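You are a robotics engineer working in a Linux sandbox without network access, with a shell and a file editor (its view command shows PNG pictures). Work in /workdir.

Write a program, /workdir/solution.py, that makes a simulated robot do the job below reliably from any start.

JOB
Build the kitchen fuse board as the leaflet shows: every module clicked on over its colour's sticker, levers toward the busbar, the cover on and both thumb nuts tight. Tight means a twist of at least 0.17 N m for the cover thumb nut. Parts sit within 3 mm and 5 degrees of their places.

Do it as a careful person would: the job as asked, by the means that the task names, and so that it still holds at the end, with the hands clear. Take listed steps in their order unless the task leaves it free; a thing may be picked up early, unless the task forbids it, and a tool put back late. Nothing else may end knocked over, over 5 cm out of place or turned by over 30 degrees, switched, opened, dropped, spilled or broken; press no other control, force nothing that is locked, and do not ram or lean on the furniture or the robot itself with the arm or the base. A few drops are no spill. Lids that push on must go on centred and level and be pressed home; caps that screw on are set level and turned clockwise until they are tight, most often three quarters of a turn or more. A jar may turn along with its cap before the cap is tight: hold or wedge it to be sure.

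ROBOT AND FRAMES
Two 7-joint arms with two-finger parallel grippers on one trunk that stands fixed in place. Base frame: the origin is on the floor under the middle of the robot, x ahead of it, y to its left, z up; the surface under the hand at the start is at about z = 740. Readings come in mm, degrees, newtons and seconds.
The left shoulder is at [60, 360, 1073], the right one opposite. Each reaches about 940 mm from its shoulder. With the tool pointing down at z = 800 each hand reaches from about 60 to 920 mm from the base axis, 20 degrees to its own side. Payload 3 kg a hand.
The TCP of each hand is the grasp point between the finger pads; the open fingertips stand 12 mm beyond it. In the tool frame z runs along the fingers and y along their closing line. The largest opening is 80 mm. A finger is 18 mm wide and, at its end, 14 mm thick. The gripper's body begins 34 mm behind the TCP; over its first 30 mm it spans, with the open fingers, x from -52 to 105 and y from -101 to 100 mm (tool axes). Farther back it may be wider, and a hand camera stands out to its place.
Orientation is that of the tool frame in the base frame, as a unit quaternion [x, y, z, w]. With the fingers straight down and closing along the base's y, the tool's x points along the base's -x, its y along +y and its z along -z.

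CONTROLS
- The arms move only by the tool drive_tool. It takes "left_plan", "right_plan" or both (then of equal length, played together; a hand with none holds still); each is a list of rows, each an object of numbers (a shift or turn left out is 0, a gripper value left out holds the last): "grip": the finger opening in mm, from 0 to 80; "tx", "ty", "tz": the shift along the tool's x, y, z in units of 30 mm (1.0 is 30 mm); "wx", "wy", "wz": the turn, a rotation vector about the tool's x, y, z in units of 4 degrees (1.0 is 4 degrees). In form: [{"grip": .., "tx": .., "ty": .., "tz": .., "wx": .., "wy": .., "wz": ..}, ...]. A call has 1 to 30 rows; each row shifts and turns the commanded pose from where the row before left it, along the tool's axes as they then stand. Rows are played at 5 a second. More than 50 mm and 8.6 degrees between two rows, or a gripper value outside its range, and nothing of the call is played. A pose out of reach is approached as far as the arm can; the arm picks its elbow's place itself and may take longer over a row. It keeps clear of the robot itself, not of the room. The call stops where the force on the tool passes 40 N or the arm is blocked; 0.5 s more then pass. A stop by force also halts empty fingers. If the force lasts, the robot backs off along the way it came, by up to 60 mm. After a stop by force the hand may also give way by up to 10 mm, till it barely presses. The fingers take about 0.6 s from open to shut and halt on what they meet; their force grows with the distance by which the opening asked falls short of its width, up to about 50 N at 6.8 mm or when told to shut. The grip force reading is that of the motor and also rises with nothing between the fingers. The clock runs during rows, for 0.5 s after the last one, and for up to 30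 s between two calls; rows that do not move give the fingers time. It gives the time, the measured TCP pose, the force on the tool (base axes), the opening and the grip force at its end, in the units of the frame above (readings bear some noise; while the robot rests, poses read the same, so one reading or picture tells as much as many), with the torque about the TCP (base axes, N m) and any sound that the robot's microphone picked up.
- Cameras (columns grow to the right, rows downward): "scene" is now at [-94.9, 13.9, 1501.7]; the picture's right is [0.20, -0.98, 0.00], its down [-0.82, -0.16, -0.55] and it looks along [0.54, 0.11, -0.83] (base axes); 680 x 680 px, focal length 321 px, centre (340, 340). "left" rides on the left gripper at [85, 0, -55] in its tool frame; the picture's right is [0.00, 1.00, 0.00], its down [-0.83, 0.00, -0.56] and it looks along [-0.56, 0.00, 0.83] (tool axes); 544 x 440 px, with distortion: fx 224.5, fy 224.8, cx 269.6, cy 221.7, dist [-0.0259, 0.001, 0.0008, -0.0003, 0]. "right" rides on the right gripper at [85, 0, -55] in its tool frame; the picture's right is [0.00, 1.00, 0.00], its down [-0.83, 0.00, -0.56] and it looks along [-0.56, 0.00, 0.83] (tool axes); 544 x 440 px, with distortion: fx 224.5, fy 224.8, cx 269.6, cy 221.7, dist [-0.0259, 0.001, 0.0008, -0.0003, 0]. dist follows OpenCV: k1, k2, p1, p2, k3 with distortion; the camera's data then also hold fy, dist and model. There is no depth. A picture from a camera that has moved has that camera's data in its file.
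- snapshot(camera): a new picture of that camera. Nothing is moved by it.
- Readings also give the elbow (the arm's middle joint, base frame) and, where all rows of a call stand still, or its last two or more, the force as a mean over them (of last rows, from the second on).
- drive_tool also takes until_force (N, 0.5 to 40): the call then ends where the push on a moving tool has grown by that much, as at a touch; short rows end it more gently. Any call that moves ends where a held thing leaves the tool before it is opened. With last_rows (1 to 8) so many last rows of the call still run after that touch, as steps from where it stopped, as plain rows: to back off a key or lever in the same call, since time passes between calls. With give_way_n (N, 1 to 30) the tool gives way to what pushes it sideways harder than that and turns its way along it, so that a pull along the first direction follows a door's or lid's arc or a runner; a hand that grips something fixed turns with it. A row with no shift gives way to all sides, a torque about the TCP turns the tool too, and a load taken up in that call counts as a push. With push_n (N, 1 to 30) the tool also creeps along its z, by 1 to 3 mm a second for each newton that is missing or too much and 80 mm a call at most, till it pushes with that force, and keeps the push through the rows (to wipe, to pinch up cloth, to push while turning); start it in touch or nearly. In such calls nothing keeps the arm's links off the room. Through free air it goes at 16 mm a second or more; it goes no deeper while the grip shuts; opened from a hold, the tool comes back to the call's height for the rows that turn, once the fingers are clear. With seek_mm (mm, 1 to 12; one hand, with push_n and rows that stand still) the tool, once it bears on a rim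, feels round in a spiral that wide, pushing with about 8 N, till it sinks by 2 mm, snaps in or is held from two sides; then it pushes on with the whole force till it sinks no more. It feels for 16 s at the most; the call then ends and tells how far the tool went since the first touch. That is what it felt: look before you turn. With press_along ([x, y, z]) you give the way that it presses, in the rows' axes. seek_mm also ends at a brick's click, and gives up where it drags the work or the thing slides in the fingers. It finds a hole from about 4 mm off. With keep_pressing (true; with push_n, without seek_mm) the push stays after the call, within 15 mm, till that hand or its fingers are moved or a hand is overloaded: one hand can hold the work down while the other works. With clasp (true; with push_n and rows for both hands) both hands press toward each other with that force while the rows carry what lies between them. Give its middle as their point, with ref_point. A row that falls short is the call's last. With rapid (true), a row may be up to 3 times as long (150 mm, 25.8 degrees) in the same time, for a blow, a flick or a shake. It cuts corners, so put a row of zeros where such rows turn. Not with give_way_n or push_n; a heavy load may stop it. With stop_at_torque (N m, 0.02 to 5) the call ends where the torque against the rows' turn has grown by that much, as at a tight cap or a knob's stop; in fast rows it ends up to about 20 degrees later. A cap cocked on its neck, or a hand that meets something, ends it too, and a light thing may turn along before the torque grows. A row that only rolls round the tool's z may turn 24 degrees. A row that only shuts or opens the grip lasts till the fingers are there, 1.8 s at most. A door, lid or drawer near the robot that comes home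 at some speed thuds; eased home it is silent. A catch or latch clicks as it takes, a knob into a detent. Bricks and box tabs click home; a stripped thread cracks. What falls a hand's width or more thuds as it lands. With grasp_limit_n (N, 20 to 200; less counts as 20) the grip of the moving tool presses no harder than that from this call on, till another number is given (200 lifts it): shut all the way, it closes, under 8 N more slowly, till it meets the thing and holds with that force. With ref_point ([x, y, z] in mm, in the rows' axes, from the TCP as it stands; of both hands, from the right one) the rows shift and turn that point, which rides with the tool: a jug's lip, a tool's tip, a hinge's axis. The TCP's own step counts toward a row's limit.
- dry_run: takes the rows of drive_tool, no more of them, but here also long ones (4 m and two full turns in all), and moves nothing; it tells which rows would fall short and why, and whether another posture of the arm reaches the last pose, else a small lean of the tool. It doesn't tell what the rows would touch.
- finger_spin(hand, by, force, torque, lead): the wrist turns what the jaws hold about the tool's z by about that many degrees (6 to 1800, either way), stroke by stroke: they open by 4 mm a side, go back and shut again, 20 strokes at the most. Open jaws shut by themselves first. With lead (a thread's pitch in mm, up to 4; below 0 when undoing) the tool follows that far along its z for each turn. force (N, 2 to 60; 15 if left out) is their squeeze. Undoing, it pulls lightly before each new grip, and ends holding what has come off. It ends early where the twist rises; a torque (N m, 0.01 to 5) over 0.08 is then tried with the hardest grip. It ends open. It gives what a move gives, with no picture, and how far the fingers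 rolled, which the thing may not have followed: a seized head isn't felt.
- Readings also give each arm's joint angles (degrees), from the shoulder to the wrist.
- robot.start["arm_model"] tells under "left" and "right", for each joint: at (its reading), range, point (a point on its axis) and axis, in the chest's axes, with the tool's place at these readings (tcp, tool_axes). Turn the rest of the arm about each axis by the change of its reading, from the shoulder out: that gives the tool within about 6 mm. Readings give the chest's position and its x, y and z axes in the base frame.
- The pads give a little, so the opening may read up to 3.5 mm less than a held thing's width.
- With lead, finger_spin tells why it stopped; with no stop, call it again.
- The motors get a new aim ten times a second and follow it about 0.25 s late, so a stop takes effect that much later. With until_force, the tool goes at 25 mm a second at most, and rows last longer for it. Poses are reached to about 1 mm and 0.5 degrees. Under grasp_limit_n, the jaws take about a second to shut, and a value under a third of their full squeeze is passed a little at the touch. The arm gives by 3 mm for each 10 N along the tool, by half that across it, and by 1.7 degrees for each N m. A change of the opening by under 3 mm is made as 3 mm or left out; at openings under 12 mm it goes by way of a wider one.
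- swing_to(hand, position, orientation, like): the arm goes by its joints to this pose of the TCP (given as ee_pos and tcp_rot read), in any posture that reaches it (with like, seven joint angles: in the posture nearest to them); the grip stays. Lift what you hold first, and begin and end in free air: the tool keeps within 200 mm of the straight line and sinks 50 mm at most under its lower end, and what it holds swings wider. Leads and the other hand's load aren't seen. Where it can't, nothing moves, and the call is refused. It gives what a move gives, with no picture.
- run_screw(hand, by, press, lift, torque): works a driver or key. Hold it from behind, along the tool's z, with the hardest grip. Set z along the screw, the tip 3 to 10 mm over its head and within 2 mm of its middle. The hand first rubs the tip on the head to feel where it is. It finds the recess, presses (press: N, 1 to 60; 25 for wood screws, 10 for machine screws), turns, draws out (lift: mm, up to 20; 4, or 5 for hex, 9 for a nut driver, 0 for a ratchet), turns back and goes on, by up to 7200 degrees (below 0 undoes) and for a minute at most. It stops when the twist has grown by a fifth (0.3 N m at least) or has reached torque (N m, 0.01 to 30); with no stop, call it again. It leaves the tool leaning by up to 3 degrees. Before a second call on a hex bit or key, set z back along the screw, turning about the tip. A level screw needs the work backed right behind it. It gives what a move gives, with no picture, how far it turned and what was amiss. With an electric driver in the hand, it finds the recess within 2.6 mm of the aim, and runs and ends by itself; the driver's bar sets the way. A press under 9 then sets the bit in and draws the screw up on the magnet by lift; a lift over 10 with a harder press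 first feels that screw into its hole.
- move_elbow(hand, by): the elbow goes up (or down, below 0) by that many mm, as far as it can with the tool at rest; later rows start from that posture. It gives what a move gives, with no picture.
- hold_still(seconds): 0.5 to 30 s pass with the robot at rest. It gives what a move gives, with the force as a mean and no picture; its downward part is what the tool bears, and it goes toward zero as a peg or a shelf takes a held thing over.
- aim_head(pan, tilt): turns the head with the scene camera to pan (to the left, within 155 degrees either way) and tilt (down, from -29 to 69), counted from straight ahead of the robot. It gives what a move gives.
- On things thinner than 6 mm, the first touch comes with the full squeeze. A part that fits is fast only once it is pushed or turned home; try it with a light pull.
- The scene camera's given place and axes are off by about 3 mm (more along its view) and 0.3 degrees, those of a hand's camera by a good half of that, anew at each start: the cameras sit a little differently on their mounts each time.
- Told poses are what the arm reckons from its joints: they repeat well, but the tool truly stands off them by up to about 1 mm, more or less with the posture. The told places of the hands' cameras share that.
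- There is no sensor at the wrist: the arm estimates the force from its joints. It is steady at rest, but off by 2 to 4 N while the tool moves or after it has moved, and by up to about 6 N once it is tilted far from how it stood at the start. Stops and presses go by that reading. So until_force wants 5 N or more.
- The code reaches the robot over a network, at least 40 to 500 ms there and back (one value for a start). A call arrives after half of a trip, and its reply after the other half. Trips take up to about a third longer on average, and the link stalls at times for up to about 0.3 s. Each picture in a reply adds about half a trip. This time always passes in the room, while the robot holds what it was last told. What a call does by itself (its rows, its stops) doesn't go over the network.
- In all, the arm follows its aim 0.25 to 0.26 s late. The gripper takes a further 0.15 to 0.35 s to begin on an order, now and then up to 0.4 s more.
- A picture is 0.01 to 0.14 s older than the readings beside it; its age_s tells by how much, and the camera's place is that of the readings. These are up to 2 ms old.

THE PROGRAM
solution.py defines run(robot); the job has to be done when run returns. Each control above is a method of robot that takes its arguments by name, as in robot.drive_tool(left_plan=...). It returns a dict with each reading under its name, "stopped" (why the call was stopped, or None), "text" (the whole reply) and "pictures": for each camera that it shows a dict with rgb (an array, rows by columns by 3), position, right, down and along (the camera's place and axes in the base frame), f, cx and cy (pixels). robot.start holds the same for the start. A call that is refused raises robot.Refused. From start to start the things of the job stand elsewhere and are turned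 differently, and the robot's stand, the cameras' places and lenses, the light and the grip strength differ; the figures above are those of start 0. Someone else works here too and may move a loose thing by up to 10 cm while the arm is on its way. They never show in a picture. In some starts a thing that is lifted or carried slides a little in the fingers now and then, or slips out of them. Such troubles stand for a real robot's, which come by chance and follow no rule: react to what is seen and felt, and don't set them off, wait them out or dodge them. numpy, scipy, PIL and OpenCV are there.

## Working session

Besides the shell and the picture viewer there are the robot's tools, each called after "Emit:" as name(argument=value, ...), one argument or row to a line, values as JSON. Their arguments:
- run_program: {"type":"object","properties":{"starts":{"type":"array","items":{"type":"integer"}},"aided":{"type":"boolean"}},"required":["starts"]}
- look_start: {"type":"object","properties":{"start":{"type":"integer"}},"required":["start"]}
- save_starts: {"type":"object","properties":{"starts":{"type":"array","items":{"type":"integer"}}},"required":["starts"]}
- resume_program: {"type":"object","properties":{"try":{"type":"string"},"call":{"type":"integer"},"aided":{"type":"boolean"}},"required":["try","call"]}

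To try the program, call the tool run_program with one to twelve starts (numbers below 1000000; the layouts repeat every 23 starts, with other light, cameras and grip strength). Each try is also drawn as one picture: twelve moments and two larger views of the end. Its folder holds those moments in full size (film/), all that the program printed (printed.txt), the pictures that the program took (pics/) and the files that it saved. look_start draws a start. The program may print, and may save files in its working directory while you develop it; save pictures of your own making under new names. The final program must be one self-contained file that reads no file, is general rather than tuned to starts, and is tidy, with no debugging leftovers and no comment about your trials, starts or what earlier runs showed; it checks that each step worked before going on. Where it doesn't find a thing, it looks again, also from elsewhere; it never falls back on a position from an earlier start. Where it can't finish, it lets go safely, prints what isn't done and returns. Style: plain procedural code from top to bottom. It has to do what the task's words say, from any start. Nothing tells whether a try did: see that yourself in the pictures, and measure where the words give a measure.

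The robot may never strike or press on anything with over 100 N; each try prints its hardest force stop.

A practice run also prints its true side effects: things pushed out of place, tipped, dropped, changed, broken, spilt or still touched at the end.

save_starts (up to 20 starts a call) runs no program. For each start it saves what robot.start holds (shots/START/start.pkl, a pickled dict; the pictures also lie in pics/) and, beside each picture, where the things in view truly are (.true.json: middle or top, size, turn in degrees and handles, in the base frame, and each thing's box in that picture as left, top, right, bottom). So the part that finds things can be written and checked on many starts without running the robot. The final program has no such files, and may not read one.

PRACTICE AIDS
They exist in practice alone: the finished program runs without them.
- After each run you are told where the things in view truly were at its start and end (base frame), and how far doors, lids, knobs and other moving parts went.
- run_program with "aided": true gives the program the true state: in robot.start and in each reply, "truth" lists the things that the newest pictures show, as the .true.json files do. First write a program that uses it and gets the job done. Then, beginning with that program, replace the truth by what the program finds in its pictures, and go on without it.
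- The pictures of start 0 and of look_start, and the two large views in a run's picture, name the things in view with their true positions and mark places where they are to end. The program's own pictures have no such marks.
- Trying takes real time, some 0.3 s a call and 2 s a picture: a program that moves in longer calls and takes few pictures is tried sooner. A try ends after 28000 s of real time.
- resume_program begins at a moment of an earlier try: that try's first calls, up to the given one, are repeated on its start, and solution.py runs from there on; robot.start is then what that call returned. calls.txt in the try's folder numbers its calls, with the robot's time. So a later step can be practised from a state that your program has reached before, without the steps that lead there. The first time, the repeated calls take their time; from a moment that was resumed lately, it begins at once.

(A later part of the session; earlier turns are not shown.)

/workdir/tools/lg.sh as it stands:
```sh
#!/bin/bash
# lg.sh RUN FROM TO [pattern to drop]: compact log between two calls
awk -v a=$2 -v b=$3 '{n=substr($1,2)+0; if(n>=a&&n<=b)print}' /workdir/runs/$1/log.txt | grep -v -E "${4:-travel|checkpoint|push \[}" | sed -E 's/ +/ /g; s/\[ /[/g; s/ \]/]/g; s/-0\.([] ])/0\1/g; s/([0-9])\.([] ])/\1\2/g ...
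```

Emit:
run_program(
  starts=[60,61,62,63,64,65,66,67,68,69,70,71],
)

```text
start 60: the program ran to its end; ended at 2113 s after 1442 calls; force stops 1, the hardest at 43 N; side effects: none; picture: runs/035_start60/film.png
truly, at the start (base frame, mm): fuse board case middle [517.0, 160.0, 776.0], turned 95.0 degrees; cable entry grommet middle [309.0, 21.0, 751.0], turned -160.0 degrees; cable entry grommet middle [361.0, 8.0, 751.0], turned -39.0 degrees; cable entry grommet middle [342.0, -160.0, 751.0], turned 45.0 degrees; yellow busbar middle [329.0, 177.0, 753.0], turned 85.0 degrees; fuse board cover middle [576.0, -73.0, 754.0], turned 177.0 degrees; red isolator middle [355.0, -89.0, 777.0], turned -179.0 degrees; yellow safety trip middle [250.0, -109.0, 758.0], turned -25.0 degrees; black hob breaker middle [778.0, -97.0, 777.0], turned -150.0 degrees; purple oven breaker middle [902.0, -82.0, 777.0], turned 141.0 degrees; blue worktop breaker middle [414.0, -114.0, 777.0], turned -171.0 degrees; orange washer breaker middle [713.0, 117.0, 777.0], turned -146.0 degrees; pink fridge breaker middle [842.0, 22.0, 777.0], turned -148.0 degrees; green lighting breaker middle [649.0, 78.0, 777.0], turned -169.0 degrees; blanking module middle [701.0, 260.0, 749.0], turned 103.0 degrees; rail end stop middle [838.0, 111.0, 759.0], turned -172.0 degrees
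truly, at the end (base frame, mm): fuse board case middle [516.0, 160.0, 776.0], turned 95.0 degrees; cable entry grommet middle [438.0, 154.0, 758.0], turned 96.0 degrees; cable entry grommet middle [442.0, 101.0, 758.0], turned -85.0 degrees; cable entry grommet middle [433.0, 205.0, 758.0], turned -85.0 degrees; fuse board cover middle [516.0, 160.0, 784.0], turned 95.0 degrees; red isolator middle [524.0, 80.0, 783.0], turned 95.0 degrees; yellow safety trip middle [520.0, 116.0, 783.0], turned 95.0 degrees; black hob breaker middle [518.0, 142.0, 783.0], turned 95.0 degrees; purple oven breaker middle [516.0, 160.0, 783.0], turned 95.0 degrees; blue worktop breaker middle [515.0, 178.0, 783.0], turned 95.0 degrees; orange washer breaker middle [513.0, 196.0, 783.0], turned 95.0 degrees; pink fridge breaker middle [511.0, 214.0, 783.0], turned 95.0 degrees; green lighting breaker middle [510.0, 232.0, 783.0], turned 95.0 degrees; blanking module middle [508.0, 250.0, 779.0], turned -85.0 degrees; cover thumb nut middle [470.0, 52.0, 806.0], turned 119.0 degrees; cover thumb nut middle [563.0, 269.0, 806.0], turned -173.0 degrees
276 neutral bar failed
survey 325  
649 purple module failed
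survey 688  
1062 end stop failed
survey 1104  
The fuse board is built and both nuts are tight.

start 61: the program ran to its end; ended at 1722 s after 1259 calls; force stops 0; side effects: none; picture: runs/035_start61/film.png
truly, at the start (base frame, mm): fuse board case middle [536.0, 102.0, 776.0], turned 85.0 degrees; cable entry grommet middle [291.0, -87.0, 751.0], turned 176.0 degrees; cable entry grommet middle [311.0, 36.0, 751.0], turned 55.0 degrees; cable entry grommet middle [284.0, 137.0, 751.0], turned -117.0 degrees; yellow busbar middle [328.0, 87.0, 753.0], turned 6.0 degrees; fuse board cover middle [567.0, -150.0, 754.0], turned -178.0 degrees; red isolator middle [348.0, -126.0, 777.0], turned -176.0 degrees; yellow safety trip middle [255.0, -165.0, 758.0], turned 34.0 degrees; black hob breaker middle [784.0, -15.0, 777.0], turned 174.0 degrees; purple oven breaker middle [885.0, -122.0, 777.0], turned 165.0 degrees; blue worktop breaker middle [403.0, -128.0, 777.0], turned 178.0 degrees; orange washer breaker middle [699.0, 88.0, 777.0], turned 172.0 degrees; pink fridge breaker middle [832.0, -36.0, 777.0], turned 177.0 degrees; green lighting breaker middle [725.0, -28.0, 777.0], turned 180.0 degrees; blanking module middle [751.0, -153.0, 749.0], turned 91.0 degrees; rail end stop middle [764.0, 93.0, 759.0], turned -150.0 degrees
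truly, at the end (base frame, mm): fuse board case middle [534.0, 103.0, 776.0], turned 85.0 degrees; cable entry grommet middle [461.0, 162.0, 758.0], turned -95.0 degrees; cable entry grommet middle [456.0, 110.0, 758.0], turned 85.0 degrees; cable entry grommet middle [451.0, 58.0, 758.0], turned -95.0 degrees; fuse board cover middle [535.0, 104.0, 784.0], turned 85.0 degrees; red isolator middle [527.0, 22.0, 783.0], turned 85.0 degrees; yellow safety trip middle [531.0, 58.0, 783.0], turned 85.0 degrees; black hob breaker middle [533.0, 85.0, 783.0], turned 85.0 degrees; purple oven breaker middle [534.0, 103.0, 783.0], turned 85.0 degrees; blue worktop breaker middle [536.0, 121.0, 783.0], turned 85.0 degrees; orange washer breaker middle [537.0, 139.0, 783.0], turned 85.0 degrees; pink fridge breaker middle [539.0, 157.0, 783.0], turned 85.0 degrees; green lighting breaker middle [541.0, 175.0, 783.0], turned 85.0 degrees; blanking module middle [542.0, 193.0, 779.0], turned -95.0 degrees; cover thumb nut middle [470.0, 4.0, 806.0], turned -128.0 degrees; cover thumb nut middle [599.0, 202.0, 806.0], turned -67.0 degrees
476 yellow module failed
survey 518  
The fuse board is built and both nuts are tight.

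start 62: the program ran to its end; ended at 2083 s after 1464 calls; force stops 0; side effects: none; picture: runs/035_start62/film.png
truly, at the start (base frame, mm): fuse board case middle [570.0, 25.0, 776.0], turned 179.0 degrees; cable entry grommet middle [273.0, -30.0, 751.0], turned -130.0 degrees; cable entry grommet middle [313.0, 106.0, 751.0], turned -56.0 degrees; cable entry grommet middle [321.0, -246.0, 751.0], turned 35.0 degrees; yellow busbar middle [268.0, 170.0, 753.0], turned 84.0 degrees; fuse board cover middle [570.0, -157.0, 754.0], turned 180.0 degrees; red isolator middle [346.0, -75.0, 777.0], turned 163.0 degrees; yellow safety trip middle [236.0, -116.0, 758.0], turned 167.0 degrees; black hob breaker middle [779.0, -130.0, 777.0], turned 169.0 degrees; purple oven breaker middle [794.0, 24.0, 777.0], turned 167.0 degrees; blue worktop breaker middle [404.0, -82.0, 777.0], turned 176.0 degrees; orange washer breaker middle [745.0, 58.0, 777.0], turned 176.0 degrees; pink fridge breaker middle [843.0, -103.0, 777.0], turned -173.0 degrees; green lighting breaker middle [738.0, -67.0, 777.0], turned 180.0 degrees; blanking module middle [719.0, 279.0, 749.0], turned 4.0 degrees; rail end stop middle [819.0, 149.0, 759.0], turned 163.0 degrees
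truly, at the end (base frame, mm): fuse board case middle [568.0, 25.0, 776.0], turned 178.0 degrees; cable entry grommet middle [514.0, -52.0, 758.0], turned -2.0 degrees; cable entry grommet middle [617.0, -55.0, 758.0], turned 178.0 degrees; cable entry grommet middle [566.0, -53.0, 758.0], turned 179.0 degrees; fuse board cover middle [568.0, 25.0, 784.0], turned 178.0 degrees; red isolator middle [649.0, 22.0, 783.0], turned 178.0 degrees; yellow safety trip middle [613.0, 24.0, 783.0], turned 178.0 degrees; black hob breaker middle [586.0, 24.0, 783.0], turned 178.0 degrees; purple oven breaker middle [568.0, 25.0, 783.0], turned 178.0 degrees; blue worktop breaker middle [550.0, 26.0, 783.0], turned 178.0 degrees; orange washer breaker middle [532.0, 26.0, 783.0], turned 178.0 degrees; pink fridge breaker middle [514.0, 27.0, 783.0], turned 178.0 degrees; green lighting breaker middle [496.0, 27.0, 783.0], turned 178.0 degrees; blanking module middle [478.0, 28.0, 778.0], turned -2.0 degrees; cover thumb nut middle [466.0, 84.0, 806.0], turned 137.0 degrees; cover thumb nut middle [670.0, -34.0, 806.0], turned 167.0 degrees
402 earth bar failed
survey 444  
634 dark module failed
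survey 676  ['dark module']
696 dark module failed
survey 740  ['dark module']
1318 nut failed
survey 1362  
The fuse board is built and both nuts are tight.

start 63: the program ran to its end; ended at 2135 s after 1424 calls; force stops 1, the hardest at 40 N; side effects: none; picture: runs/035_start63/film.png
truly, at the start (base frame, mm): fuse board case middle [563.0, 99.0, 776.0], turned 94.0 degrees; cable entry grommet middle [229.0, -155.0, 751.0], turned 104.0 degrees; cable entry grommet middle [373.0, -9.0, 751.0], turned 80.0 degrees; cable entry grommet middle [424.0, -12.0, 751.0], turned 148.0 degrees; yellow busbar middle [433.0, 93.0, 753.0], turned -77.0 degrees; fuse board cover middle [566.0, -155.0, 754.0], turned 178.0 degrees; red isolator middle [321.0, -190.0, 758.0], turned -14.0 degrees; yellow safety trip middle [305.0, -48.0, 758.0], turned 9.0 degrees; black hob breaker middle [792.0, 29.0, 777.0], turned 167.0 degrees; purple oven breaker middle [895.0, -18.0, 777.0], turned -166.0 degrees; blue worktop breaker middle [411.0, -130.0, 777.0], turned -176.0 degrees; orange washer breaker middle [691.0, -11.0, 777.0], turned -161.0 degrees; pink fridge breaker middle [854.0, -24.0, 777.0], turned 180.0 degrees; green lighting breaker middle [722.0, -110.0, 777.0], turned 177.0 degrees; blanking module middle [859.0, -126.0, 773.0], turned -93.0 degrees; rail end stop middle [734.0, 174.0, 759.0], turned 173.0 degrees
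truly, at the end (base frame, mm): fuse board case middle [564.0, 100.0, 776.0], turned 94.0 degrees; cable entry grommet middle [482.0, 146.0, 758.0], turned -86.0 degrees; cable entry grommet middle [485.0, 94.0, 758.0], turned 94.0 degrees; cable entry grommet middle [488.0, 43.0, 758.0], turned -87.0 degrees; fuse board cover middle [564.0, 100.0, 784.0], turned 94.0 degrees; red isolator middle [569.0, 19.0, 783.0], turned 94.0 degrees; yellow safety trip middle [567.0, 55.0, 783.0], turned 94.0 degrees; black hob breaker middle [565.0, 82.0, 783.0], turned 93.0 degrees; purple oven breaker middle [564.0, 100.0, 783.0], turned 94.0 degrees; blue worktop breaker middle [563.0, 118.0, 783.0], turned 93.0 degrees; orange washer breaker middle [562.0, 136.0, 783.0], turned 93.0 degrees; pink fridge breaker middle [560.0, 154.0, 783.0], turned 94.0 degrees; green lighting breaker middle [559.0, 171.0, 783.0], turned 94.0 degrees; blanking module middle [559.0, 190.0, 779.0], turned -86.0 degrees; cover thumb nut middle [514.0, -8.0, 806.0], turned -6.0 degrees; rail end stop middle [557.0, 203.0, 765.0], turned 94.0 degrees
35 grommet failed
survey 77  
526 yellow module failed
survey 568  
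589 yellow module failed
survey 633  
654 yellow module failed
survey 696  
The fuse board is built and both nuts are tight.

start 64: the program ran to its end; ended at 1871 s after 1396 calls; force stops 0; side effects: none; picture: runs/035_start64/film.png
truly, at the start (base frame, mm): fuse board case middle [579.0, 32.0, 776.0], turned -180.0 degrees; cable entry grommet middle [323.0, -23.0, 751.0], turned 148.0 degrees; cable entry grommet middle [419.0, 75.0, 751.0], turned -121.0 degrees; cable entry grommet middle [495.0, 171.0, 751.0], turned 110.0 degrees; yellow busbar middle [296.0, 66.0, 753.0], turned -168.0 degrees; fuse board cover middle [567.0, -165.0, 754.0], turned 180.0 degrees; red isolator middle [350.0, -215.0, 758.0], turned 92.0 degrees; yellow safety trip middle [241.0, -186.0, 758.0], turned 18.0 degrees; black hob breaker middle [784.0, -29.0, 777.0], turned -178.0 degrees; purple oven breaker middle [792.0, 72.0, 777.0], turned 175.0 degrees; blue worktop breaker middle [410.0, -117.0, 777.0], turned -170.0 degrees; orange washer breaker middle [706.0, 187.0, 777.0], turned -167.0 degrees; pink fridge breaker middle [875.0, -16.0, 777.0], turned -165.0 degrees; green lighting breaker middle [737.0, -45.0, 777.0], turned 180.0 degrees; blanking module middle [866.0, -118.0, 749.0], turned 67.0 degrees; rail end stop middle [847.0, 141.0, 759.0], turned 160.0 degrees
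truly, at the end (base frame, mm): fuse board case middle [579.0, 32.0, 776.0], turned 180.0 degrees; cable entry grommet middle [630.0, -46.0, 758.0], turned 0.0 degrees; cable entry grommet middle [527.0, -47.0, 758.0], turned 0.0 degrees; cable entry grommet middle [578.0, -46.0, 758.0], turned 0.0 degrees; fuse board cover middle [578.0, 32.0, 784.0], turned 180.0 degrees; red isolator middle [660.0, 32.0, 783.0], turned -180.0 degrees; yellow safety trip middle [624.0, 32.0, 783.0], turned -180.0 degrees; black hob breaker middle [597.0, 32.0, 783.0], turned 180.0 degrees; purple oven breaker middle [579.0, 32.0, 783.0], turned 180.0 degrees; blue worktop breaker middle [561.0, 32.0, 783.0], turned 180.0 degrees; orange washer breaker middle [543.0, 32.0, 783.0], turned 180.0 degrees; pink fridge breaker middle [525.0, 32.0, 783.0], turned 180.0 degrees; green lighting breaker middle [507.0, 32.0, 783.0], turned 180.0 degrees; blanking module middle [488.0, 32.0, 779.0], turned 0.0 degrees; cover thumb nut middle [475.0, 89.0, 806.0], turned -95.0 degrees; cover thumb nut middle [683.0, -24.0, 806.0], turned 67.0 degrees
35 grommet failed
survey 77  
865 white module failed
survey 907  
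920 white module failed
survey 962  
The fuse board is built and both nuts are tight.

start 65: the program ran to its end; ended at 1905 s after 1343 calls; force stops 0; side effects: none; picture: runs/035_start65/film.png
truly, at the start (base frame, mm): fuse board case middle [575.0, -77.0, 776.0], turned -179.0 degrees; cable entry grommet middle [354.0, -62.0, 751.0], turned 164.0 degrees; cable entry grommet middle [313.0, 39.0, 751.0], turned -89.0 degrees; cable entry grommet middle [402.0, 20.0, 751.0], turned 75.0 degrees; yellow busbar middle [310.0, -280.0, 753.0], turned -4.0 degrees; fuse board cover middle [564.0, -259.0, 754.0], turned 178.0 degrees; red isolator middle [355.0, -199.0, 777.0], turned 173.0 degrees; yellow safety trip middle [265.0, -184.0, 758.0], turned -2.0 degrees; black hob breaker middle [767.0, -254.0, 777.0], turned 178.0 degrees; purple oven breaker middle [897.0, -133.0, 777.0], turned 176.0 degrees; blue worktop breaker middle [411.0, -211.0, 777.0], turned 179.0 degrees; orange washer breaker middle [738.0, -47.0, 777.0], turned -176.0 degrees; pink fridge breaker middle [784.0, -54.0, 777.0], turned -176.0 degrees; green lighting breaker middle [751.0, -151.0, 777.0], turned -177.0 degrees; blanking module middle [858.0, -301.0, 749.0], turned -109.0 degrees; rail end stop middle [763.0, 39.0, 759.0], turned -179.0 degrees
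truly, at the end (base frame, mm): fuse board case middle [572.0, -77.0, 776.0], turned -180.0 degrees; cable entry grommet middle [625.0, -155.0, 758.0], turned -179.0 degrees; cable entry grommet middle [573.0, -156.0, 758.0], turned -180.0 degrees; cable entry grommet middle [521.0, -156.0, 758.0], turned 0.0 degrees; fuse board cover middle [571.0, -77.0, 784.0], turned -179.0 degrees; red isolator middle [653.0, -76.0, 783.0], turned -179.0 degrees; yellow safety trip middle [617.0, -77.0, 783.0], turned -180.0 degrees; black hob breaker middle [590.0, -77.0, 783.0], turned -180.0 degrees; purple oven breaker middle [572.0, -77.0, 783.0], turned -180.0 degrees; blue worktop breaker middle [554.0, -77.0, 783.0], turned 180.0 degrees; orange washer breaker middle [536.0, -77.0, 783.0], turned 180.0 degrees; pink fridge breaker middle [518.0, -77.0, 783.0], turned -180.0 degrees; green lighting breaker middle [500.0, -77.0, 783.0], turned -179.0 degrees; blanking module middle [482.0, -78.0, 779.0], turned 0.0 degrees; cover thumb nut middle [468.0, -21.0, 806.0], turned -29.0 degrees; cover thumb nut middle [677.0, -132.0, 806.0], turned -52.0 degrees
495 dark module failed
survey 537  
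734 orange module failed
survey 778  
The fuse board is built and both nuts are tight.

start 66: the program ran to its end; ended at 2169 s after 1279 calls; force stops 0; side effects: none; picture: runs/035_start66/film.png
truly, at the start (base frame, mm): fuse board case middle [572.0, 22.0, 776.0], turned -175.0 degrees; cable entry grommet middle [310.0, -39.0, 751.0], turned 144.0 degrees; cable entry grommet middle [382.0, -8.0, 751.0], turned -27.0 degrees; cable entry grommet middle [220.0, -84.0, 751.0], turned -50.0 degrees; yellow busbar middle [497.0, 220.0, 753.0], turned -36.0 degrees; fuse board cover middle [577.0, -201.0, 754.0], turned 174.0 degrees; red isolator middle [315.0, -144.0, 758.0], turned -135.0 degrees; yellow safety trip middle [265.0, -268.0, 758.0], turned 166.0 degrees; black hob breaker middle [779.0, -40.0, 777.0], turned 168.0 degrees; purple oven breaker middle [883.0, -87.0, 777.0], turned -164.0 degrees; blue worktop breaker middle [400.0, -221.0, 777.0], turned 172.0 degrees; orange washer breaker middle [738.0, 82.0, 777.0], turned 172.0 degrees; pink fridge breaker middle [835.0, -95.0, 777.0], turned 180.0 degrees; green lighting breaker middle [754.0, -157.0, 777.0], turned 179.0 degrees; blanking module middle [868.0, -226.0, 749.0], turned 87.0 degrees; rail end stop middle [795.0, 116.0, 759.0], turned -156.0 degrees
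truly, at the end (base frame, mm): fuse board case middle [571.0, 23.0, 776.0], turned -174.0 degrees; cable entry grommet middle [579.0, -55.0, 758.0], turned 6.0 degrees; cable entry grommet middle [526.0, -60.0, 758.0], turned -174.0 degrees; cable entry grommet middle [630.0, -50.0, 758.0], turned -174.0 degrees; fuse board cover middle [572.0, 23.0, 784.0], turned -174.0 degrees; red isolator middle [651.0, 31.0, 783.0], turned -175.0 degrees; yellow safety trip middle [615.0, 27.0, 783.0], turned -174.0 degrees; black hob breaker middle [589.0, 25.0, 783.0], turned -174.0 degrees; purple oven breaker middle [571.0, 23.0, 783.0], turned -175.0 degrees; blue worktop breaker middle [553.0, 21.0, 783.0], turned -175.0 degrees; orange washer breaker middle [535.0, 20.0, 783.0], turned -174.0 degrees; pink fridge breaker middle [517.0, 18.0, 783.0], turned -175.0 degrees; green lighting breaker middle [499.0, 16.0, 783.0], turned -175.0 degrees; blanking module middle [481.0, 14.0, 779.0], turned 6.0 degrees; cover thumb nut middle [680.0, -23.0, 806.0], turned 146.0 degrees; cover thumb nut middle [462.0, 69.0, 806.0], turned -171.0 degrees
331 earth bar failed
survey 375  
The fuse board is built and both nuts are tight.

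start 67: the program ran to its end; ended at 2245 s after 1482 calls; force stops 0; side effects: none; picture: runs/035_start67/film.png
truly, at the start (base frame, mm): fuse board case middle [620.0, -15.0, 776.0], turned 180.0 degrees; cable entry grommet middle [373.0, -184.0, 751.0], turned -140.0 degrees; cable entry grommet middle [491.0, 134.0, 751.0], turned 139.0 degrees; cable entry grommet middle [338.0, 147.0, 751.0], turned -131.0 degrees; yellow busbar middle [589.0, 167.0, 753.0], turned -139.0 degrees; fuse board cover middle [636.0, -211.0, 754.0], turned -178.0 degrees; red isolator middle [344.0, -105.0, 777.0], turned -177.0 degrees; yellow safety trip middle [301.0, -293.0, 758.0], turned -12.0 degrees; black hob breaker middle [835.0, -42.0, 777.0], turned 175.0 degrees; purple oven breaker middle [825.0, -146.0, 777.0], turned -172.0 degrees; blue worktop breaker middle [451.0, -103.0, 777.0], turned 158.0 degrees; orange washer breaker middle [772.0, 2.0, 777.0], turned 180.0 degrees; pink fridge breaker middle [895.0, -176.0, 777.0], turned 152.0 degrees; green lighting breaker middle [787.0, -95.0, 777.0], turned 180.0 degrees; blanking module middle [713.0, 169.0, 749.0], turned 73.0 degrees; rail end stop middle [821.0, 98.0, 759.0], turned -161.0 degrees
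truly, at the end (base frame, mm): fuse board case middle [620.0, -16.0, 776.0], turned -180.0 degrees; cable entry grommet middle [568.0, -94.0, 758.0], turned 0.0 degrees; cable entry grommet middle [673.0, -94.0, 758.0], turned 1.0 degrees; cable entry grommet middle [621.0, -94.0, 758.0], turned 0.0 degrees; fuse board cover middle [621.0, -16.0, 784.0], turned -180.0 degrees; red isolator middle [701.0, -16.0, 783.0], turned 180.0 degrees; yellow safety trip middle [665.0, -16.0, 783.0], turned 180.0 degrees; black hob breaker middle [638.0, -16.0, 783.0], turned 180.0 degrees; purple oven breaker middle [620.0, -16.0, 783.0], turned -180.0 degrees; blue worktop breaker middle [602.0, -16.0, 783.0], turned 180.0 degrees; orange washer breaker middle [584.0, -16.0, 783.0], turned -180.0 degrees; pink fridge breaker middle [566.0, -16.0, 783.0], turned 180.0 degrees; green lighting breaker middle [548.0, -16.0, 783.0], turned -180.0 degrees; blanking module middle [530.0, -16.0, 779.0], turned 0.0 degrees; rail end stop middle [724.0, -16.0, 765.0], turned 0.0 degrees; cover thumb nut middle [516.0, 40.0, 806.0], turned 44.0 degrees
247 neutral bar failed
survey 289  
631 dark module failed
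survey 673 ['dark module'] ['green module']
survey 702  ['green module', 'orange module', 'dark module']
The fuse board is built and both nuts are tight.

start 68: the program ran to its end; ended at 1902 s after 1244 calls; force stops 0; side effects: none; picture: runs/035_start68/film.png
truly, at the start (base frame, mm): fuse board case middle [519.0, 34.0, 776.0], turned -175.0 degrees; cable entry grommet middle [368.0, -237.0, 751.0], turned 153.0 degrees; cable entry grommet middle [334.0, 120.0, 751.0], turned 142.0 degrees; cable entry grommet middle [363.0, -177.0, 751.0], turned -96.0 degrees; yellow busbar middle [359.0, 243.0, 753.0], turned -33.0 degrees; fuse board cover middle [585.0, -166.0, 754.0], turned -179.0 degrees; red isolator middle [274.0, -210.0, 758.0], turned -144.0 degrees; yellow safety trip middle [252.0, 112.0, 758.0], turned -82.0 degrees; black hob breaker middle [791.0, -55.0, 777.0], turned 164.0 degrees; purple oven breaker middle [900.0, -66.0, 777.0], turned -179.0 degrees; blue worktop breaker middle [432.0, -116.0, 777.0], turned 179.0 degrees; orange washer breaker middle [689.0, 182.0, 777.0], turned 167.0 degrees; pink fridge breaker middle [842.0, -82.0, 777.0], turned 171.0 degrees; green lighting breaker middle [713.0, 25.0, 777.0], turned 171.0 degrees; blanking module middle [813.0, 216.0, 749.0], turned -127.0 degrees; rail end stop middle [750.0, -10.0, 759.0], turned 176.0 degrees
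truly, at the end (base frame, mm): fuse board case middle [519.0, 34.0, 776.0], turned -175.0 degrees; cable entry grommet middle [474.0, -48.0, 758.0], turned 5.0 degrees; cable entry grommet middle [526.0, -45.0, 758.0], turned 5.0 degrees; cable entry grommet middle [577.0, -40.0, 758.0], turned 5.0 degrees; fuse board cover middle [518.0, 33.0, 784.0], turned -175.0 degrees; red isolator middle [599.0, 41.0, 783.0], turned -175.0 degrees; yellow safety trip middle [563.0, 38.0, 783.0], turned -175.0 degrees; black hob breaker middle [537.0, 35.0, 783.0], turned -175.0 degrees; purple oven breaker middle [519.0, 34.0, 783.0], turned -176.0 degrees; blue worktop breaker middle [501.0, 32.0, 783.0], turned -175.0 degrees; orange washer breaker middle [483.0, 31.0, 783.0], turned -175.0 degrees; pink fridge breaker middle [465.0, 29.0, 783.0], turned -175.0 degrees; green lighting breaker middle [447.0, 28.0, 783.0], turned -175.0 degrees; blanking module middle [429.0, 27.0, 779.0], turned 5.0 degrees; cover thumb nut middle [627.0, -13.0, 806.0], turned 150.0 degrees; cover thumb nut middle [410.0, 81.0, 806.0], turned -164.0 degrees
The fuse board is built and both nuts are tight.

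start 69: the program ran to its end; ended at 1950 s after 1309 calls; force stops 1, the hardest at 41 N; side effects: none; picture: runs/035_start69/film.png
truly, at the start (base frame, mm): fuse board case middle [552.0, 125.0, 776.0], turned 177.0 degrees; cable entry grommet middle [640.0, 247.0, 751.0], turned 120.0 degrees; cable entry grommet middle [599.0, 337.0, 751.0], turned 61.0 degrees; cable entry grommet middle [307.0, 60.0, 751.0], turned 79.0 degrees; yellow busbar middle [338.0, 178.0, 753.0], turned -97.0 degrees; fuse board cover middle [571.0, -58.0, 754.0], turned -180.0 degrees; red isolator middle [354.0, -53.0, 758.0], turned -171.0 degrees; yellow safety trip middle [245.0, -46.0, 758.0], turned -46.0 degrees; black hob breaker middle [794.0, -4.0, 777.0], turned 169.0 degrees; purple oven breaker middle [788.0, 150.0, 777.0], turned 166.0 degrees; blue worktop breaker middle [355.0, 51.0, 777.0], turned 169.0 degrees; orange washer breaker middle [731.0, 272.0, 777.0], turned 168.0 degrees; pink fridge breaker middle [851.0, -17.0, 777.0], turned 161.0 degrees; green lighting breaker middle [715.0, 126.0, 777.0], turned -180.0 degrees; blanking module middle [874.0, 372.0, 749.0], turned 116.0 degrees; rail end stop middle [849.0, 270.0, 759.0], turned -165.0 degrees
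truly, at the end (base frame, mm): fuse board case middle [551.0, 125.0, 776.0], turned 177.0 degrees; cable entry grommet middle [547.0, 46.0, 758.0], turned 177.0 degrees; cable entry grommet middle [598.0, 43.0, 758.0], turned 177.0 degrees; cable entry grommet middle [495.0, 49.0, 758.0], turned -3.0 degrees; fuse board cover middle [552.0, 124.0, 784.0], turned 177.0 degrees; red isolator middle [632.0, 120.0, 783.0], turned 177.0 degrees; yellow safety trip middle [596.0, 122.0, 783.0], turned 177.0 degrees; black hob breaker middle [569.0, 123.0, 783.0], turned 177.0 degrees; purple oven breaker middle [551.0, 125.0, 783.0], turned 176.0 degrees; blue worktop breaker middle [533.0, 126.0, 783.0], turned 176.0 degrees; orange washer breaker middle [515.0, 127.0, 783.0], turned 177.0 degrees; pink fridge breaker middle [497.0, 128.0, 783.0], turned 177.0 degrees; green lighting breaker middle [479.0, 129.0, 783.0], turned 177.0 degrees; blanking module middle [461.0, 130.0, 779.0], turned -3.0 degrees; cover thumb nut middle [652.0, 62.0, 806.0], turned -117.0 degrees; rail end stop middle [655.0, 118.0, 765.0], turned -3.0 degrees
130 grommet failed
survey 174  
The fuse board is built and both nuts are tight.

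start 70: the program ran to its end; ended at 1619 s after 1210 calls; force stops 0; side effects: none; picture: runs/035_start70/film.png
truly, at the start (base frame, mm): fuse board case middle [522.0, 87.0, 776.0], turned 172.0 degrees; cable entry grommet middle [346.0, 207.0, 751.0], turned 129.0 degrees; cable entry grommet middle [245.0, 97.0, 751.0], turned -54.0 degrees; cable entry grommet middle [358.0, -27.0, 751.0], turned -125.0 degrees; yellow busbar middle [565.0, 236.0, 753.0], turned -179.0 degrees; fuse board cover middle [557.0, -120.0, 754.0], turned 177.0 degrees; red isolator middle [342.0, -178.0, 758.0], turned 51.0 degrees; yellow safety trip middle [259.0, -140.0, 758.0], turned -8.0 degrees; black hob breaker middle [775.0, -8.0, 777.0], turned 179.0 degrees; purple oven breaker middle [869.0, -95.0, 777.0], turned -179.0 degrees; blue worktop breaker middle [403.0, -70.0, 777.0], turned 180.0 degrees; orange washer breaker middle [741.0, 146.0, 777.0], turned -176.0 degrees; pink fridge breaker middle [759.0, -119.0, 777.0], turned -168.0 degrees; green lighting breaker middle [707.0, 22.0, 777.0], turned -174.0 degrees; blanking module middle [907.0, 209.0, 749.0], turned -16.0 degrees; rail end stop middle [815.0, 110.0, 759.0], turned -151.0 degrees
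truly, at the end (base frame, mm): fuse board case middle [520.0, 87.0, 776.0], turned 172.0 degrees; cable entry grommet middle [509.0, 8.0, 758.0], turned -8.0 degrees; cable entry grommet middle [561.0, 2.0, 758.0], turned 172.0 degrees; cable entry grommet middle [458.0, 16.0, 758.0], turned -8.0 degrees; fuse board cover middle [521.0, 87.0, 784.0], turned 172.0 degrees; red isolator middle [601.0, 75.0, 783.0], turned 171.0 degrees; yellow safety trip middle [565.0, 80.0, 783.0], turned 172.0 degrees; black hob breaker middle [538.0, 84.0, 783.0], turned 172.0 degrees; purple oven breaker middle [520.0, 87.0, 783.0], turned 172.0 degrees; blue worktop breaker middle [503.0, 89.0, 783.0], turned 172.0 degrees; orange washer breaker middle [485.0, 92.0, 783.0], turned 172.0 degrees; pink fridge breaker middle [467.0, 94.0, 783.0], turned 172.0 degrees; green lighting breaker middle [449.0, 97.0, 783.0], turned 172.0 degrees; blanking module middle [431.0, 99.0, 779.0], turned 172.0 degrees; rail end stop middle [623.0, 72.0, 765.0], turned -8.0 degrees; cover thumb nut middle [425.0, 157.0, 806.0], turned 96.0 degrees
The fuse board is built and both nuts are tight.

start 71: the program ran to its end; ended at 849 s after 558 calls; force stops 0; side effects: none; picture: runs/035_start71/film.png
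truly, at the start (base frame, mm): fuse board case middle [564.0, -25.0, 776.0], turned 180.0 degrees; cable entry grommet middle [279.0, -42.0, 751.0], turned -82.0 degrees; cable entry grommet middle [364.0, -250.0, 751.0], turned 113.0 degrees; cable entry grommet middle [310.0, -78.0, 751.0], turned 97.0 degrees; yellow busbar middle [282.0, 52.0, 753.0], turned 178.0 degrees; fuse board cover middle [579.0, -225.0, 754.0], turned -180.0 degrees; red isolator middle [537.0, 137.0, 758.0], turned 104.0 degrees; yellow safety trip middle [272.0, -287.0, 758.0], turned -115.0 degrees; black hob breaker middle [794.0, -40.0, 777.0], turned 172.0 degrees; purple oven breaker middle [884.0, -88.0, 777.0], turned 180.0 degrees; blue worktop breaker middle [391.0, -175.0, 777.0], turned 160.0 degrees; orange washer breaker middle [694.0, 121.0, 777.0], turned 165.0 degrees; pink fridge breaker middle [848.0, -93.0, 777.0], turned 179.0 degrees; green lighting breaker middle [731.0, 20.0, 777.0], turned -155.0 degrees; blanking module middle [823.0, -242.0, 749.0], turned 175.0 degrees; rail end stop middle [804.0, 41.0, 759.0], turned 166.0 degrees
truly, at the end (base frame, mm): fuse board case middle [563.0, -25.0, 776.0], turned 179.0 degrees; cable entry grommet middle [510.0, -102.0, 758.0], turned 179.0 degrees; cable entry grommet middle [562.0, -103.0, 758.0], turned 0.0 degrees; cable entry grommet middle [614.0, -104.0, 758.0], turned -1.0 degrees; yellow busbar middle [554.0, 25.0, 757.0], turned 179.0 degrees; fuse board cover middle [579.0, -225.0, 754.0], turned -180.0 degrees; red isolator middle [537.0, 137.0, 758.0], turned 104.0 degrees; yellow safety trip middle [272.0, -287.0, 758.0], turned -115.0 degrees; black hob breaker middle [794.0, -40.0, 777.0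], turned 172.0 degrees; purple oven breaker middle [884.0, -88.0, 777.0], turned 180.0 degrees; blue worktop breaker middle [391.0, -175.0, 777.0], turned 160.0 degrees; orange washer breaker middle [694.0, 121.0, 777.0], turned 165.0 degrees; pink fridge breaker middle [848.0, -93.0, 777.0], turned 179.0 degrees; green lighting breaker middle [731.0, 20.0, 777.0], turned -155.0 degrees; blanking module middle [823.0, -242.0, 749.0], turned 175.0 degrees; rail end stop middle [804.0, 41.0, 759.0], turned 166.0 degrees
265 neutral bar failed
survey 307  
survey 336  
380 neutral bar failed
survey 422  
neutral bar NO PLAN
422 neutral bar failed
survey 466  
neutral bar NO PLAN
466 neutral bar failed
survey 510  
neutral bar NO PLAN
510 neutral bar failed
survey 554  
neutral bar NO PLAN
554 neutral bar failed
Not done: neutral bar, earth bar, red module, yellow module, dark module, purple module, blue module, orange module, pink module, green module, white module, end stop, end stop, cover, nut, nut
```

```bash
cd /workdir; W=210 tools/lg.sh 035_start71 225 430 'travel|checkpoint|push \[|fit case' | cut -c1-330; grep "survey:" runs/035_start71/log.txt | sed -E 's/.*survey://' | tr ';' '\n' | grep -E "neutral|earth"
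```

```text
[227] fit seen neutral bar shift [0.2 0.4 -0.3] turn [0 0 -0.1] sharp 0.63 n 277 [0.5, 0.49, 0.49]
[229] fit seen neutral bar shift [0.1 0.1 -0.1] turn [0 0 -0.2] sharp 0.51 n 286 [0.35, 0.35, 0.14]
[236] gripped 53.0 of 54.0 off [0 0.1 -0.3]
[240] fit load neutral bar shift [-0.4 0 -0.1] turn [0.3 0.1 0] sharp 0.49 n 257 [0.49, 0.49, 0.36, 0.46]
[244] set down at -0.0 over table 4.2 48.1
[246] === neutral bar [643.6 262.1 746.9] left site 0 [-10.5 0 21] y-150 p-35 > y-30 p55 slack 14 worth 19 to [290 215]
[250] fit seen neutral bar shift [0.4 0.5 0] turn [0 0 0.2] sharp 0.54 n 287 [0.37, 0.37, 0.2]
[252] fit seen neutral bar shift [-0.4 -0.2 0.2] turn [0 0 -0.2] sharp 0.57 n 284 [0.27, 0.27, 0.27]
[261] gripped 53.0 of 54.0 off [-0.3 -0.3 0.2]
[262] ! ['the held thing left the tool']
[263] put back 0.0
[307] survey: cover [578 -225] up 0.60; case [562 -26] up 0.43; red module [536 137] (0, -90, 0) 0.52; yellow module [271 -288] (0, -90, 0) 0.45; pink module [847 -93] up 0.44; blue module [391 -174] up 0.41; o
[336] survey: cover [579 -225] up 0.58; case [562 -26] up 0.41; red module [536 137] (0, -90, 0) 0.46; yellow module [271 -288] (0, -90, 0) 0.43; pink module [848 -93] up 0.43; orange module [694 120] up 0.39; 
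[336] === neutral bar [609.3 239.4 746.7] left site 0 [-10.5 0 21] y-145 p-35 > y-30 p55 slack 14 worth 19 to [290 215]
[342] fit seen neutral bar shift [0.4 -0.2 0.6] turn [0 0 0.2] sharp 0.52 n 288 [0.35, 0.35, 0.25]
[344] fit seen neutral bar shift [-0.1 -0.3 0.2] turn [0 0 0.1] sharp 0.52 n 284 [0.26, 0.26, 0.26]
[351] gripped 53.0 of 54.0 off [0.4 0.1 0]
[355] fit load neutral bar shift [-1.1 0.1 1] turn [-0.1 -0.2 0] sharp 0.47 n 241 [0.47, 0.49, 0.31, 0.51]
[358] set down at 0.3 over table 8.7 5.9
[360] === neutral bar [290.1 214.9 756.4] right site 0 [0 0 23.5] y-30 p7 > y89 p7 slack 14 worth 19 SEAT
[367] fit seen neutral bar shift [1 -0.5 -0.3] turn [0 0 0.6] sharp 0.40 n 282 [0.27, 0.28, 0.29]
[369] fit seen neutral bar shift [0.5 -0.6 -0.7] turn [0 0 -0.2] sharp 0.44 n 287 [0.33, 0.33, 0.19]
[375] gripped 53.0 of 54.0 off [0.4 0.2 -0.5]
[377] ! swing_to ['stopped (right hand): the held thing left the tool']
[378] put back 0.0
[422] survey: cover [578 -225] up 0.60; case [562 -26] up 0.43; red module [536 137] (0, -90, 0) 0.50; yellow module [271 -288] (0, -90, 0) 0.43; pink module [847 -92] up 0.43; green module [730 20] up 0.40; or
[422] === neutral bar NO PLAN
 neutral bar [387 -92] (0, 90, 0) 0.21
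 earth bar [392 -33] up 0.11
 neutral bar [609 239] (0, 90, 0) 0.23
 earth bar [392 -33] up 0.10
 neutral bar [609 239] (0, 90, 0) 0.26
 earth bar [391 -33] up 0.12
 neutral bar [412  87] (0, 90, 0) 0.20
 earth bar [392 -33] up 0.13
 neutral bar [412  87] (0, 90, 0) 0.25
 earth bar [392 -33] up 0.15
 neutral bar [412  87] (0, 90, 0) 0.25
 earth bar [392 -33] up 0.15
 neutral bar [412  87] (0, 90, 0) 0.23
 earth bar [392 -32] up 0.15
```

```bash
cd /workdir && for s in 60 63 69; do echo S$s; grep -n "passed its limit" runs/035_start$s/log.txt | cut -c1-160; done; for s in 60 61 62 63 64 65 66 67 68 69 70; do echo S$s $(grep -E "turned [0-9]+ pull" runs/035_start$s/log.txt | grep -E "True|False [1-9]" | sed -E 's/.*turned ([0-9]+).*halted (.).* ([0-9])$/\1\2/' | tr '\n' ' ') cover: $(grep -E "cover lies" runs/035_start$s/log.txt | sed -E 's/.*lies //' | tr -s ' '); done
```

```text
S60
494:[1001 1356s]    ! drive_tool  ['stopped in row 1 (right hand): the force on the tool passed its limit at 43 N (the readings are from after the stop)']
S63
63:[173 271s]    ! drive_tool  ['stopped in row 1 (left hand): the force on the tool passed its limit at 40 N (the readings are from after the stop)']
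S69
473:[923 1265s]    ! drive_tool  ['stopped in row 1 (left hand): the force on the tool passed its limit at 41 N (the readings are from after the stop)']
S60 2173T 2206T 2255F 2258T 2262T 2199T 2203T 2208T 2213T cover: [-0.8 0.5 0.5] [-0. 0.1 0. ]
S61 2190T 2190T 2195T 2197T 2183T 2217T 2254T 2304F 2306T cover: [ 0.4 -0.5 0.6] [-0.2 0.3 -0.2]
S62 2206T 2215T 2224T 2234T 2191T 2214T 2245T 2278T cover: [ 0.2 -0.4 0.7] [0. 0.1 0.2]
S63 2192T 2205T 2215T 2227T 2185T 2219T 2222T 2224T cover: [ 0.4 -0.3 0.5] [-0. 0.3 0.2]
S64 2189T 2191T 2193T 2195T 2200T 2205T 2217T 2229T cover: [0. 0.4 0.6] [-0.1 0.2 0. ]
S65 2175T 2212T 2214T 2220T 2175T 2218T 2226T 2234T cover: [-0.3 0.4 0.6] [-0.3 -0. -0. ]
S66 2184T 2206T 2210T 2237T 2191T 2194T 2208T 2222T cover: [-1.1 -0. 0.7] [-0.2 -0.2 -0. ]
S67 2236T 2240T 2245T 2251T 2177T 2212T 2213T 2215T cover: [-0.5 0.7 0.5] [ 0.2 -0. -0.1]
S68 2220T 2221T 2222T 2272F 2275T 1124T 1173F 2203T 2206T 2211T 2215T cover: [0.7 0.8 0.8] [ 0.1 -0. -0. ]
S69 2186T 2235F 2247T 2258T 2307F 2321T 2180T 2204T 2231T 2260T cover: [-1. 0.3 0.6] [ 0.1 -0.1 0.1]
S70 2180T 2229F 2234T 2239T 2287F 2295T 2230T 2263T 2264T 2314F 2315T cover: [-0.3 -0.1 0.5] [-0.1 0. 0.2]
```

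```bash
cd /workdir && export OMP_NUM_THREADS=1; cat tools/why2.py tools/env.py; ls runs/035_start71/*.pkl; grep "survey:" runs/035_start71/log.txt | tail -1 | cut -c1-900
```

```text
# why2.py STATEFILE [kind]
exec(open('/workdir/tools/env.py').read())
JOB.update(pickle.load(open(sys.argv[1],'rb')))
done = steps()[:len(steps()) - len(JOB['to do'])]
for kind, seats in done: add_to_case(kind, seats[0])
kind,seats=JOB['to do'][0]
if len(sys.argv)>2: kind=sys.argv[2]; seats=dict(steps())[kind]
for th in [t for t in JOB['things'] if t['kind']==kind]:
    pts=obstacles(others_than(th)); print(kind,centre_of(th),turn_of(th),[(t['kind'],centre_of(t)[:2].round()) for t in nearby(centre_of(th),others_than(th),90)])
    for g in own_grasps(kind,turn_of(th)):
        h=best_of(g,lambda h:takeable(th,h,pts)); t=th['pose']@g[0]['grasp']
        s='site %d n%d y%d p%d'%(g[0]['site'],len(g),*np.round(yaw_pitch(t)))
        st=min(stretch(x,th['pose']@h_['grasp']) for x in SIDE for h_ in g)
        if not h: print(' ',s,'stretch %.0f'%st,'' if st>STRETCH else ('no room: body',clearance(t,body_boxes(),pts),'strangers',clearance(t,body_boxes(),JOB['strangers']),'fingers',clearance(t,finger_boxes(g[0]['width']+6),pts))); continue
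        t=th['pose']@h['grasp']; print(' ',s,'stretch %.0f'%st,'gap',h['gap'],'reach',[(round(reach(x,t[None],pts)[0]),round(inverse(x,t[None])[1][0]),round(arm_clearance(x,inverse(x,t[None])[0][0],pts))) for x in SIDE], 'seat',[seat_room(kind,s_,h,pts) for s_ in seats] if turn_of(th) in UPRIGHT else '')
    save('view/a.png',cv2.resize(map_picture([centre_of(th)[:2]]),None,fx=2,fy=2,interpolation=0))
t0=time.time(); c=next_move(kind,seats); log_choice(kind,c); print(time.time()-t0)
import glob,pickle,json,time,sys
import os; os.environ['OFFLINE']='1'
exec(''.join(open(f).read() for f in sorted(glob.glob('/workdir/src/*.py'))+['/workdir/exp/dev.py']))
np.set_printoptions(precision=2, suppress=True, linewidth=200)
for _k,_b in kind_blocks().items(): build_model(_k,_b)
M0=frame(CAMERA_AT,(0,CAMERA_LEAN,0))@frame(turn=(0,0,90)); JOB['mounts']={h:M0 for h in SIDE}
def tile(ims,cols):
    H=max(i.shape[0] for i in ims);W=max(i.shape[1] for i in ims)
    M=np.zeros(((len(ims)+cols-1)//cols*H,cols*W,3),np.uint8)
    for k,i in enumerate(ims): M[k//cols*H:k//cols*H+i.shape[0],k%cols*W:k%cols*W+i.shape[1]]=i
    return M
def save(f,im): cv2.imwrite(f,np.ascontiguousarray(im[:,:,::-1]))
def draw(view,things,others=(),size=None,scale=2,gamma=.7,pad=10):
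    U=[]
    for t in things:
        P=apply(t['pose'],MODELS[t['kind']]['edges']); U.append(project(view,P[in_sight(view,P,[*things,*others])])[0])
    uv=np.concatenate(U) if U else np.zeros((0,2))
    if size and len(uv): lo=uv.min(0)-pad; hi=uv.max(0)+pad; s=size/(hi-lo).max()
    else: lo=np.zeros(2); hi=np.array([544,390.]); s=size/544 if size else scale
    im=cv2.warpAffine((255*(view['image']/255)**gamma).astype(np.uint8),np.array([[s,0,-s*lo[0]],[0,s,-s*lo[1]]]),tuple(((hi-lo)*s).astype(int)),flags=cv2.INTER_CUBIC)
    for k,u in enumerate(U):
        for q in (u-lo)*s: cv2.circle(im,(int(q[0]*16),int(q[1]*16)),10,((255,0,0),(0,255,255),(255,0,255))[k%3],-1,cv2.LINE_AA,4)
    return im
def survey_views(folder):
    P=pickle.load(open(folder+'/survey.pkl','rb'))
    JOB['mounts']={h:M0 for h in SIDE}
    mk=lambda p:make_view(p,p['hand'],p['tcp'],p['gap'])
    C={h:np.array([calibrate(mk(p)) for p in P if p['hand']==h]) for h in SIDE}
    JOB['mounts']={h:frame(np.median(C[h],0))@M0 for h in SIDE}
    return [mk(p) for p in P],C
def truth(s):
    T={}
    for c in ['scene','left','right']:
        for t in json.load(open(f'/workdir/shots/{s%23}/pics/000_{c}.true.json'))['things']: T[(t['name'],tuple(t['centre']))]=t
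    return list(T.values())
KIND={'fuse board case':'case','fuse board cover':'cover','cable entry grommet':'grommet','yellow busbar':'busbar','red isolator':'red module','yellow safety trip':'yellow module','black hob breaker':'dark module','purple oven breaker':'purple module','blue worktop breaker':'blue module','orange washer breaker':'orange module','pink fridge breaker':'pink module','green lighting breaker':'green module','blanking module':'white module','rail end stop':'end stop'}
def true_things(s,V):
    out=[]
    for t in truth(s):
        k=KIND.get(t['name'])
        if not k: continue
        m=MODELS[k]['middle']; c=[]
        for tilt in ((90,-90) if t['tilt']>45 else (0,)):
          for dy in ((0,90,180,270) if tilt else (0,)):
            th=dict(kind=k,pose=flat(*t['centre'][:2],740.3+(m[2] if not tilt else t['size'][0]/2),t['yaw']+dy)@frame(turn=(0,tilt,0))@frame(-m))
            c.append(fit(th,V,np.array([3,3,.5,.1,.1,3.])))
        out.append(max(c,key=lambda r:r['sharpness']))
    return out
JOB["table"]=740.0; JOB["tints"]={}; JOB["failed"]=[]; JOB["leeway"]=0; JOB["things"]=[]
PAL=np.array([[60,110,50],[255,255,255],[128,128,128],[0,130,130],[255,0,0],[255,220,0],[255,128,0],[255,130,200],[140,0,200],[0,90,255],[0,255,0]])
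def paint(m): return (PAL[m.argmax(-1)]*(m.max(-1,keepdims=True)/255)).astype(np.uint8)
WANT=[('case',1),('cover',1),('busbar',1),('earth bar',1),('neutral bar',1)]+[(c+' module',1) for c in ('red','yellow','purple','blue','orange','pink','green','dark','white')]+[('end stop',2),('nut',2),('grommet',3)]
def against(s,t):
    c=[(np.linalg.norm(centre_of(t)[:2]-u['centre'][:2]),u) for u in truth(s) if KIND.get(u['name'])==t['kind']]
    if not c: return 'n/a'
    d,u=min(c,key=lambda a:a[0]); yaw=np.degrees(np.arctan2(t['pose'][1,0],t['pose'][0,0]))
    return 'err %.1f'%d+(' yaw %.1f'%wrap(yaw-u['yaw']) if u['tilt']<45 else ' lying' if abs(t['pose'][2,2])<.5 else ' NOT LYING')
_d=pickle.load(open('/workdir/shots/0/start.pkl','rb')); JOB['arms']=_d['arm_model']; JOB['chest']=frame(_d['chest position']); JOB['hand']='left'
def scene_of(f):
    s=int(f.split('start')[1]); c=f'/workdir/view/scene{s}.pkl'
    import os
    if not os.path.exists(c):
        V,C=survey_views(f)
        for h in SIDE: balance(h,V)
        vol=colour_volume(V,*AREA); out=table_outline(vol)
        JOB['over table']=out; JOB['things']=[]; found=search(vol,V,[k for k,n in WANT for _ in range(n)],[])
        for i,t in enumerate(found): t['number']=i
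        pickle.dump({'things':found,'over table':out,'strangers':strangers(V,found,out)},open(c,'wb'))
    JOB.update(pickle.load(open(c,'rb'))); JOB['case']=[t for t in JOB['things'] if t['kind']=='case'][0]
def map_picture(extra=()):
    im=np.zeros((*JOB['over table'].shape,3),np.uint8); im[JOB['over table']>0]=(0,60,0)
    for P,col in ((JOB['strangers'],(1,.3,.3)),(np.concatenate([top_points(t) for t in JOB['things']]),(1,1,3))):
        P=P[np.argsort(P[:,2])]; c=np.round((P[:,:2]-AREA[0])/CELL).astype(int); ok=((c>=0)&(c<np.array(im.shape[1::-1])-1)).all(1)
        for dx in (0,1):
            for dy in (0,1): im[c[ok,1]+dy*(col[2]<1),c[ok,0]+dx*(col[2]<1)]=np.clip((50+(P[ok,2:]-740)*.7)*col,0,255)
    for x,y in extra: cv2.circle(im,(int((x-AREA[0][0])/CELL),int((y-AREA[0][1])/CELL)),3,(255,255,0),-1)
    return im[::-1].copy()
def records(folder):
    """logged fits of a run, each with its picture"""
    import re
    R=[]
    with open(folder+'/fits.pkl','rb') as f:
        while True:
            try: R.append(pickle.load(f))
            except EOFError: break
    if os.path.exists(folder+'/i%04d.png'%R[0]['call']):
        for r in R: r['view']['image']=np.ascontiguousarray(cv2.imread(folder+'/i%04d.png'%r['call'])[:,:,::-1])
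        return R
    pics=[]
    for p in sorted(glob.glob(folder+'/pics/*.json')):
        j=json.load(open(p))
        if 'scene' not in p: pics.append((p,j))
    for r in R:
        p,j=min(pics,key=lambda a:np.linalg.norm(np.array(a[1]['position'])-r['view']['camera'][:3,3])+100*np.linalg.norm(np.array(a[1]['along'])-r['view']['camera'][:3,2]))
        j=dict(j,rgb=cv2.imread(p[:-5]+'.png')[:,:,::-1]); r['view']['image']=make_view(j,'left',[0,0,0],0)['image']; r['pic']=p
    return R
def closeups(folder,kind):
    D=pickle.load(open(folder+'/close.pkl','rb')); out=[]
    for s in D['shots']:
        if s['thing']['kind']==kind:
            s['view']['image']=cv2.imdecode(s['view']['image'],1); s['others']=[t for t in D['things'] if t['number']!=s['thing']['number']]; s['run']=folder; out.append(s)
    return out
runs/035_start71/fits.pkl
runs/035_start71/state0026.pkl
runs/035_start71/state0078.pkl
runs/035_start71/state0127.pkl
runs/035_start71/state0174.pkl
runs/035_start71/state0221.pkl
runs/035_start71/state0265.pkl
runs/035_start71/state0380.pkl
runs/035_start71/state0422.pkl
runs/035_start71/state0466.pkl
runs/035_start71/state0510.pkl
runs/035_start71/survey.pkl
runs/035_start71/survey0307.pkl
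runs/035_start71/survey0336.pkl
runs/035_start71/survey0422.pkl
runs/035_start71/survey0466.pkl
runs/035_start71/survey0510.pkl
runs/035_start71/survey0554.pkl
[554 809s] survey: cover [ 579 -225] up 0.58; case [562 -26] up 0.45; red module [536 138] (0, -90, 0) 0.51; yellow module [ 271 -288] (0, -90, 0) 0.44; pink module [848 -93] up 0.43; orange module [694 121] up 0.43; green module [730  20] up 0.40; blue module [ 390 -174] up 0.39; purple module [884 -87] up 0.36; neutral bar [412  87] (0, 90, 0) 0.23; earth bar [392 -32] up 0.15; white module [ 822 -242] (0, 90, 0) 0.69; dark module [794 -40] up 0.45; end stop [804  42] up 0.34; end stop [854  47] up 0.34; nut [430 193] up 0.29; nut [ 317 -168] up 0.27
```

```bash
cd /workdir && ls runs/035_start71/pics | sed -n '1,3p;$p'; ls runs/035_start71/pics | wc -l; ls runs/035_start71/film
```

```text
000_left.json
000_left.png
000_right.json
600_right.png
330
00_0s.png
01_55s.png
02_80s.png
03_120s.png
04_149s.png
05_186s.png
06_232s.png
07_290s.png
08_365s.png
09_549s.png
10_720s.png
11_849s.png
```

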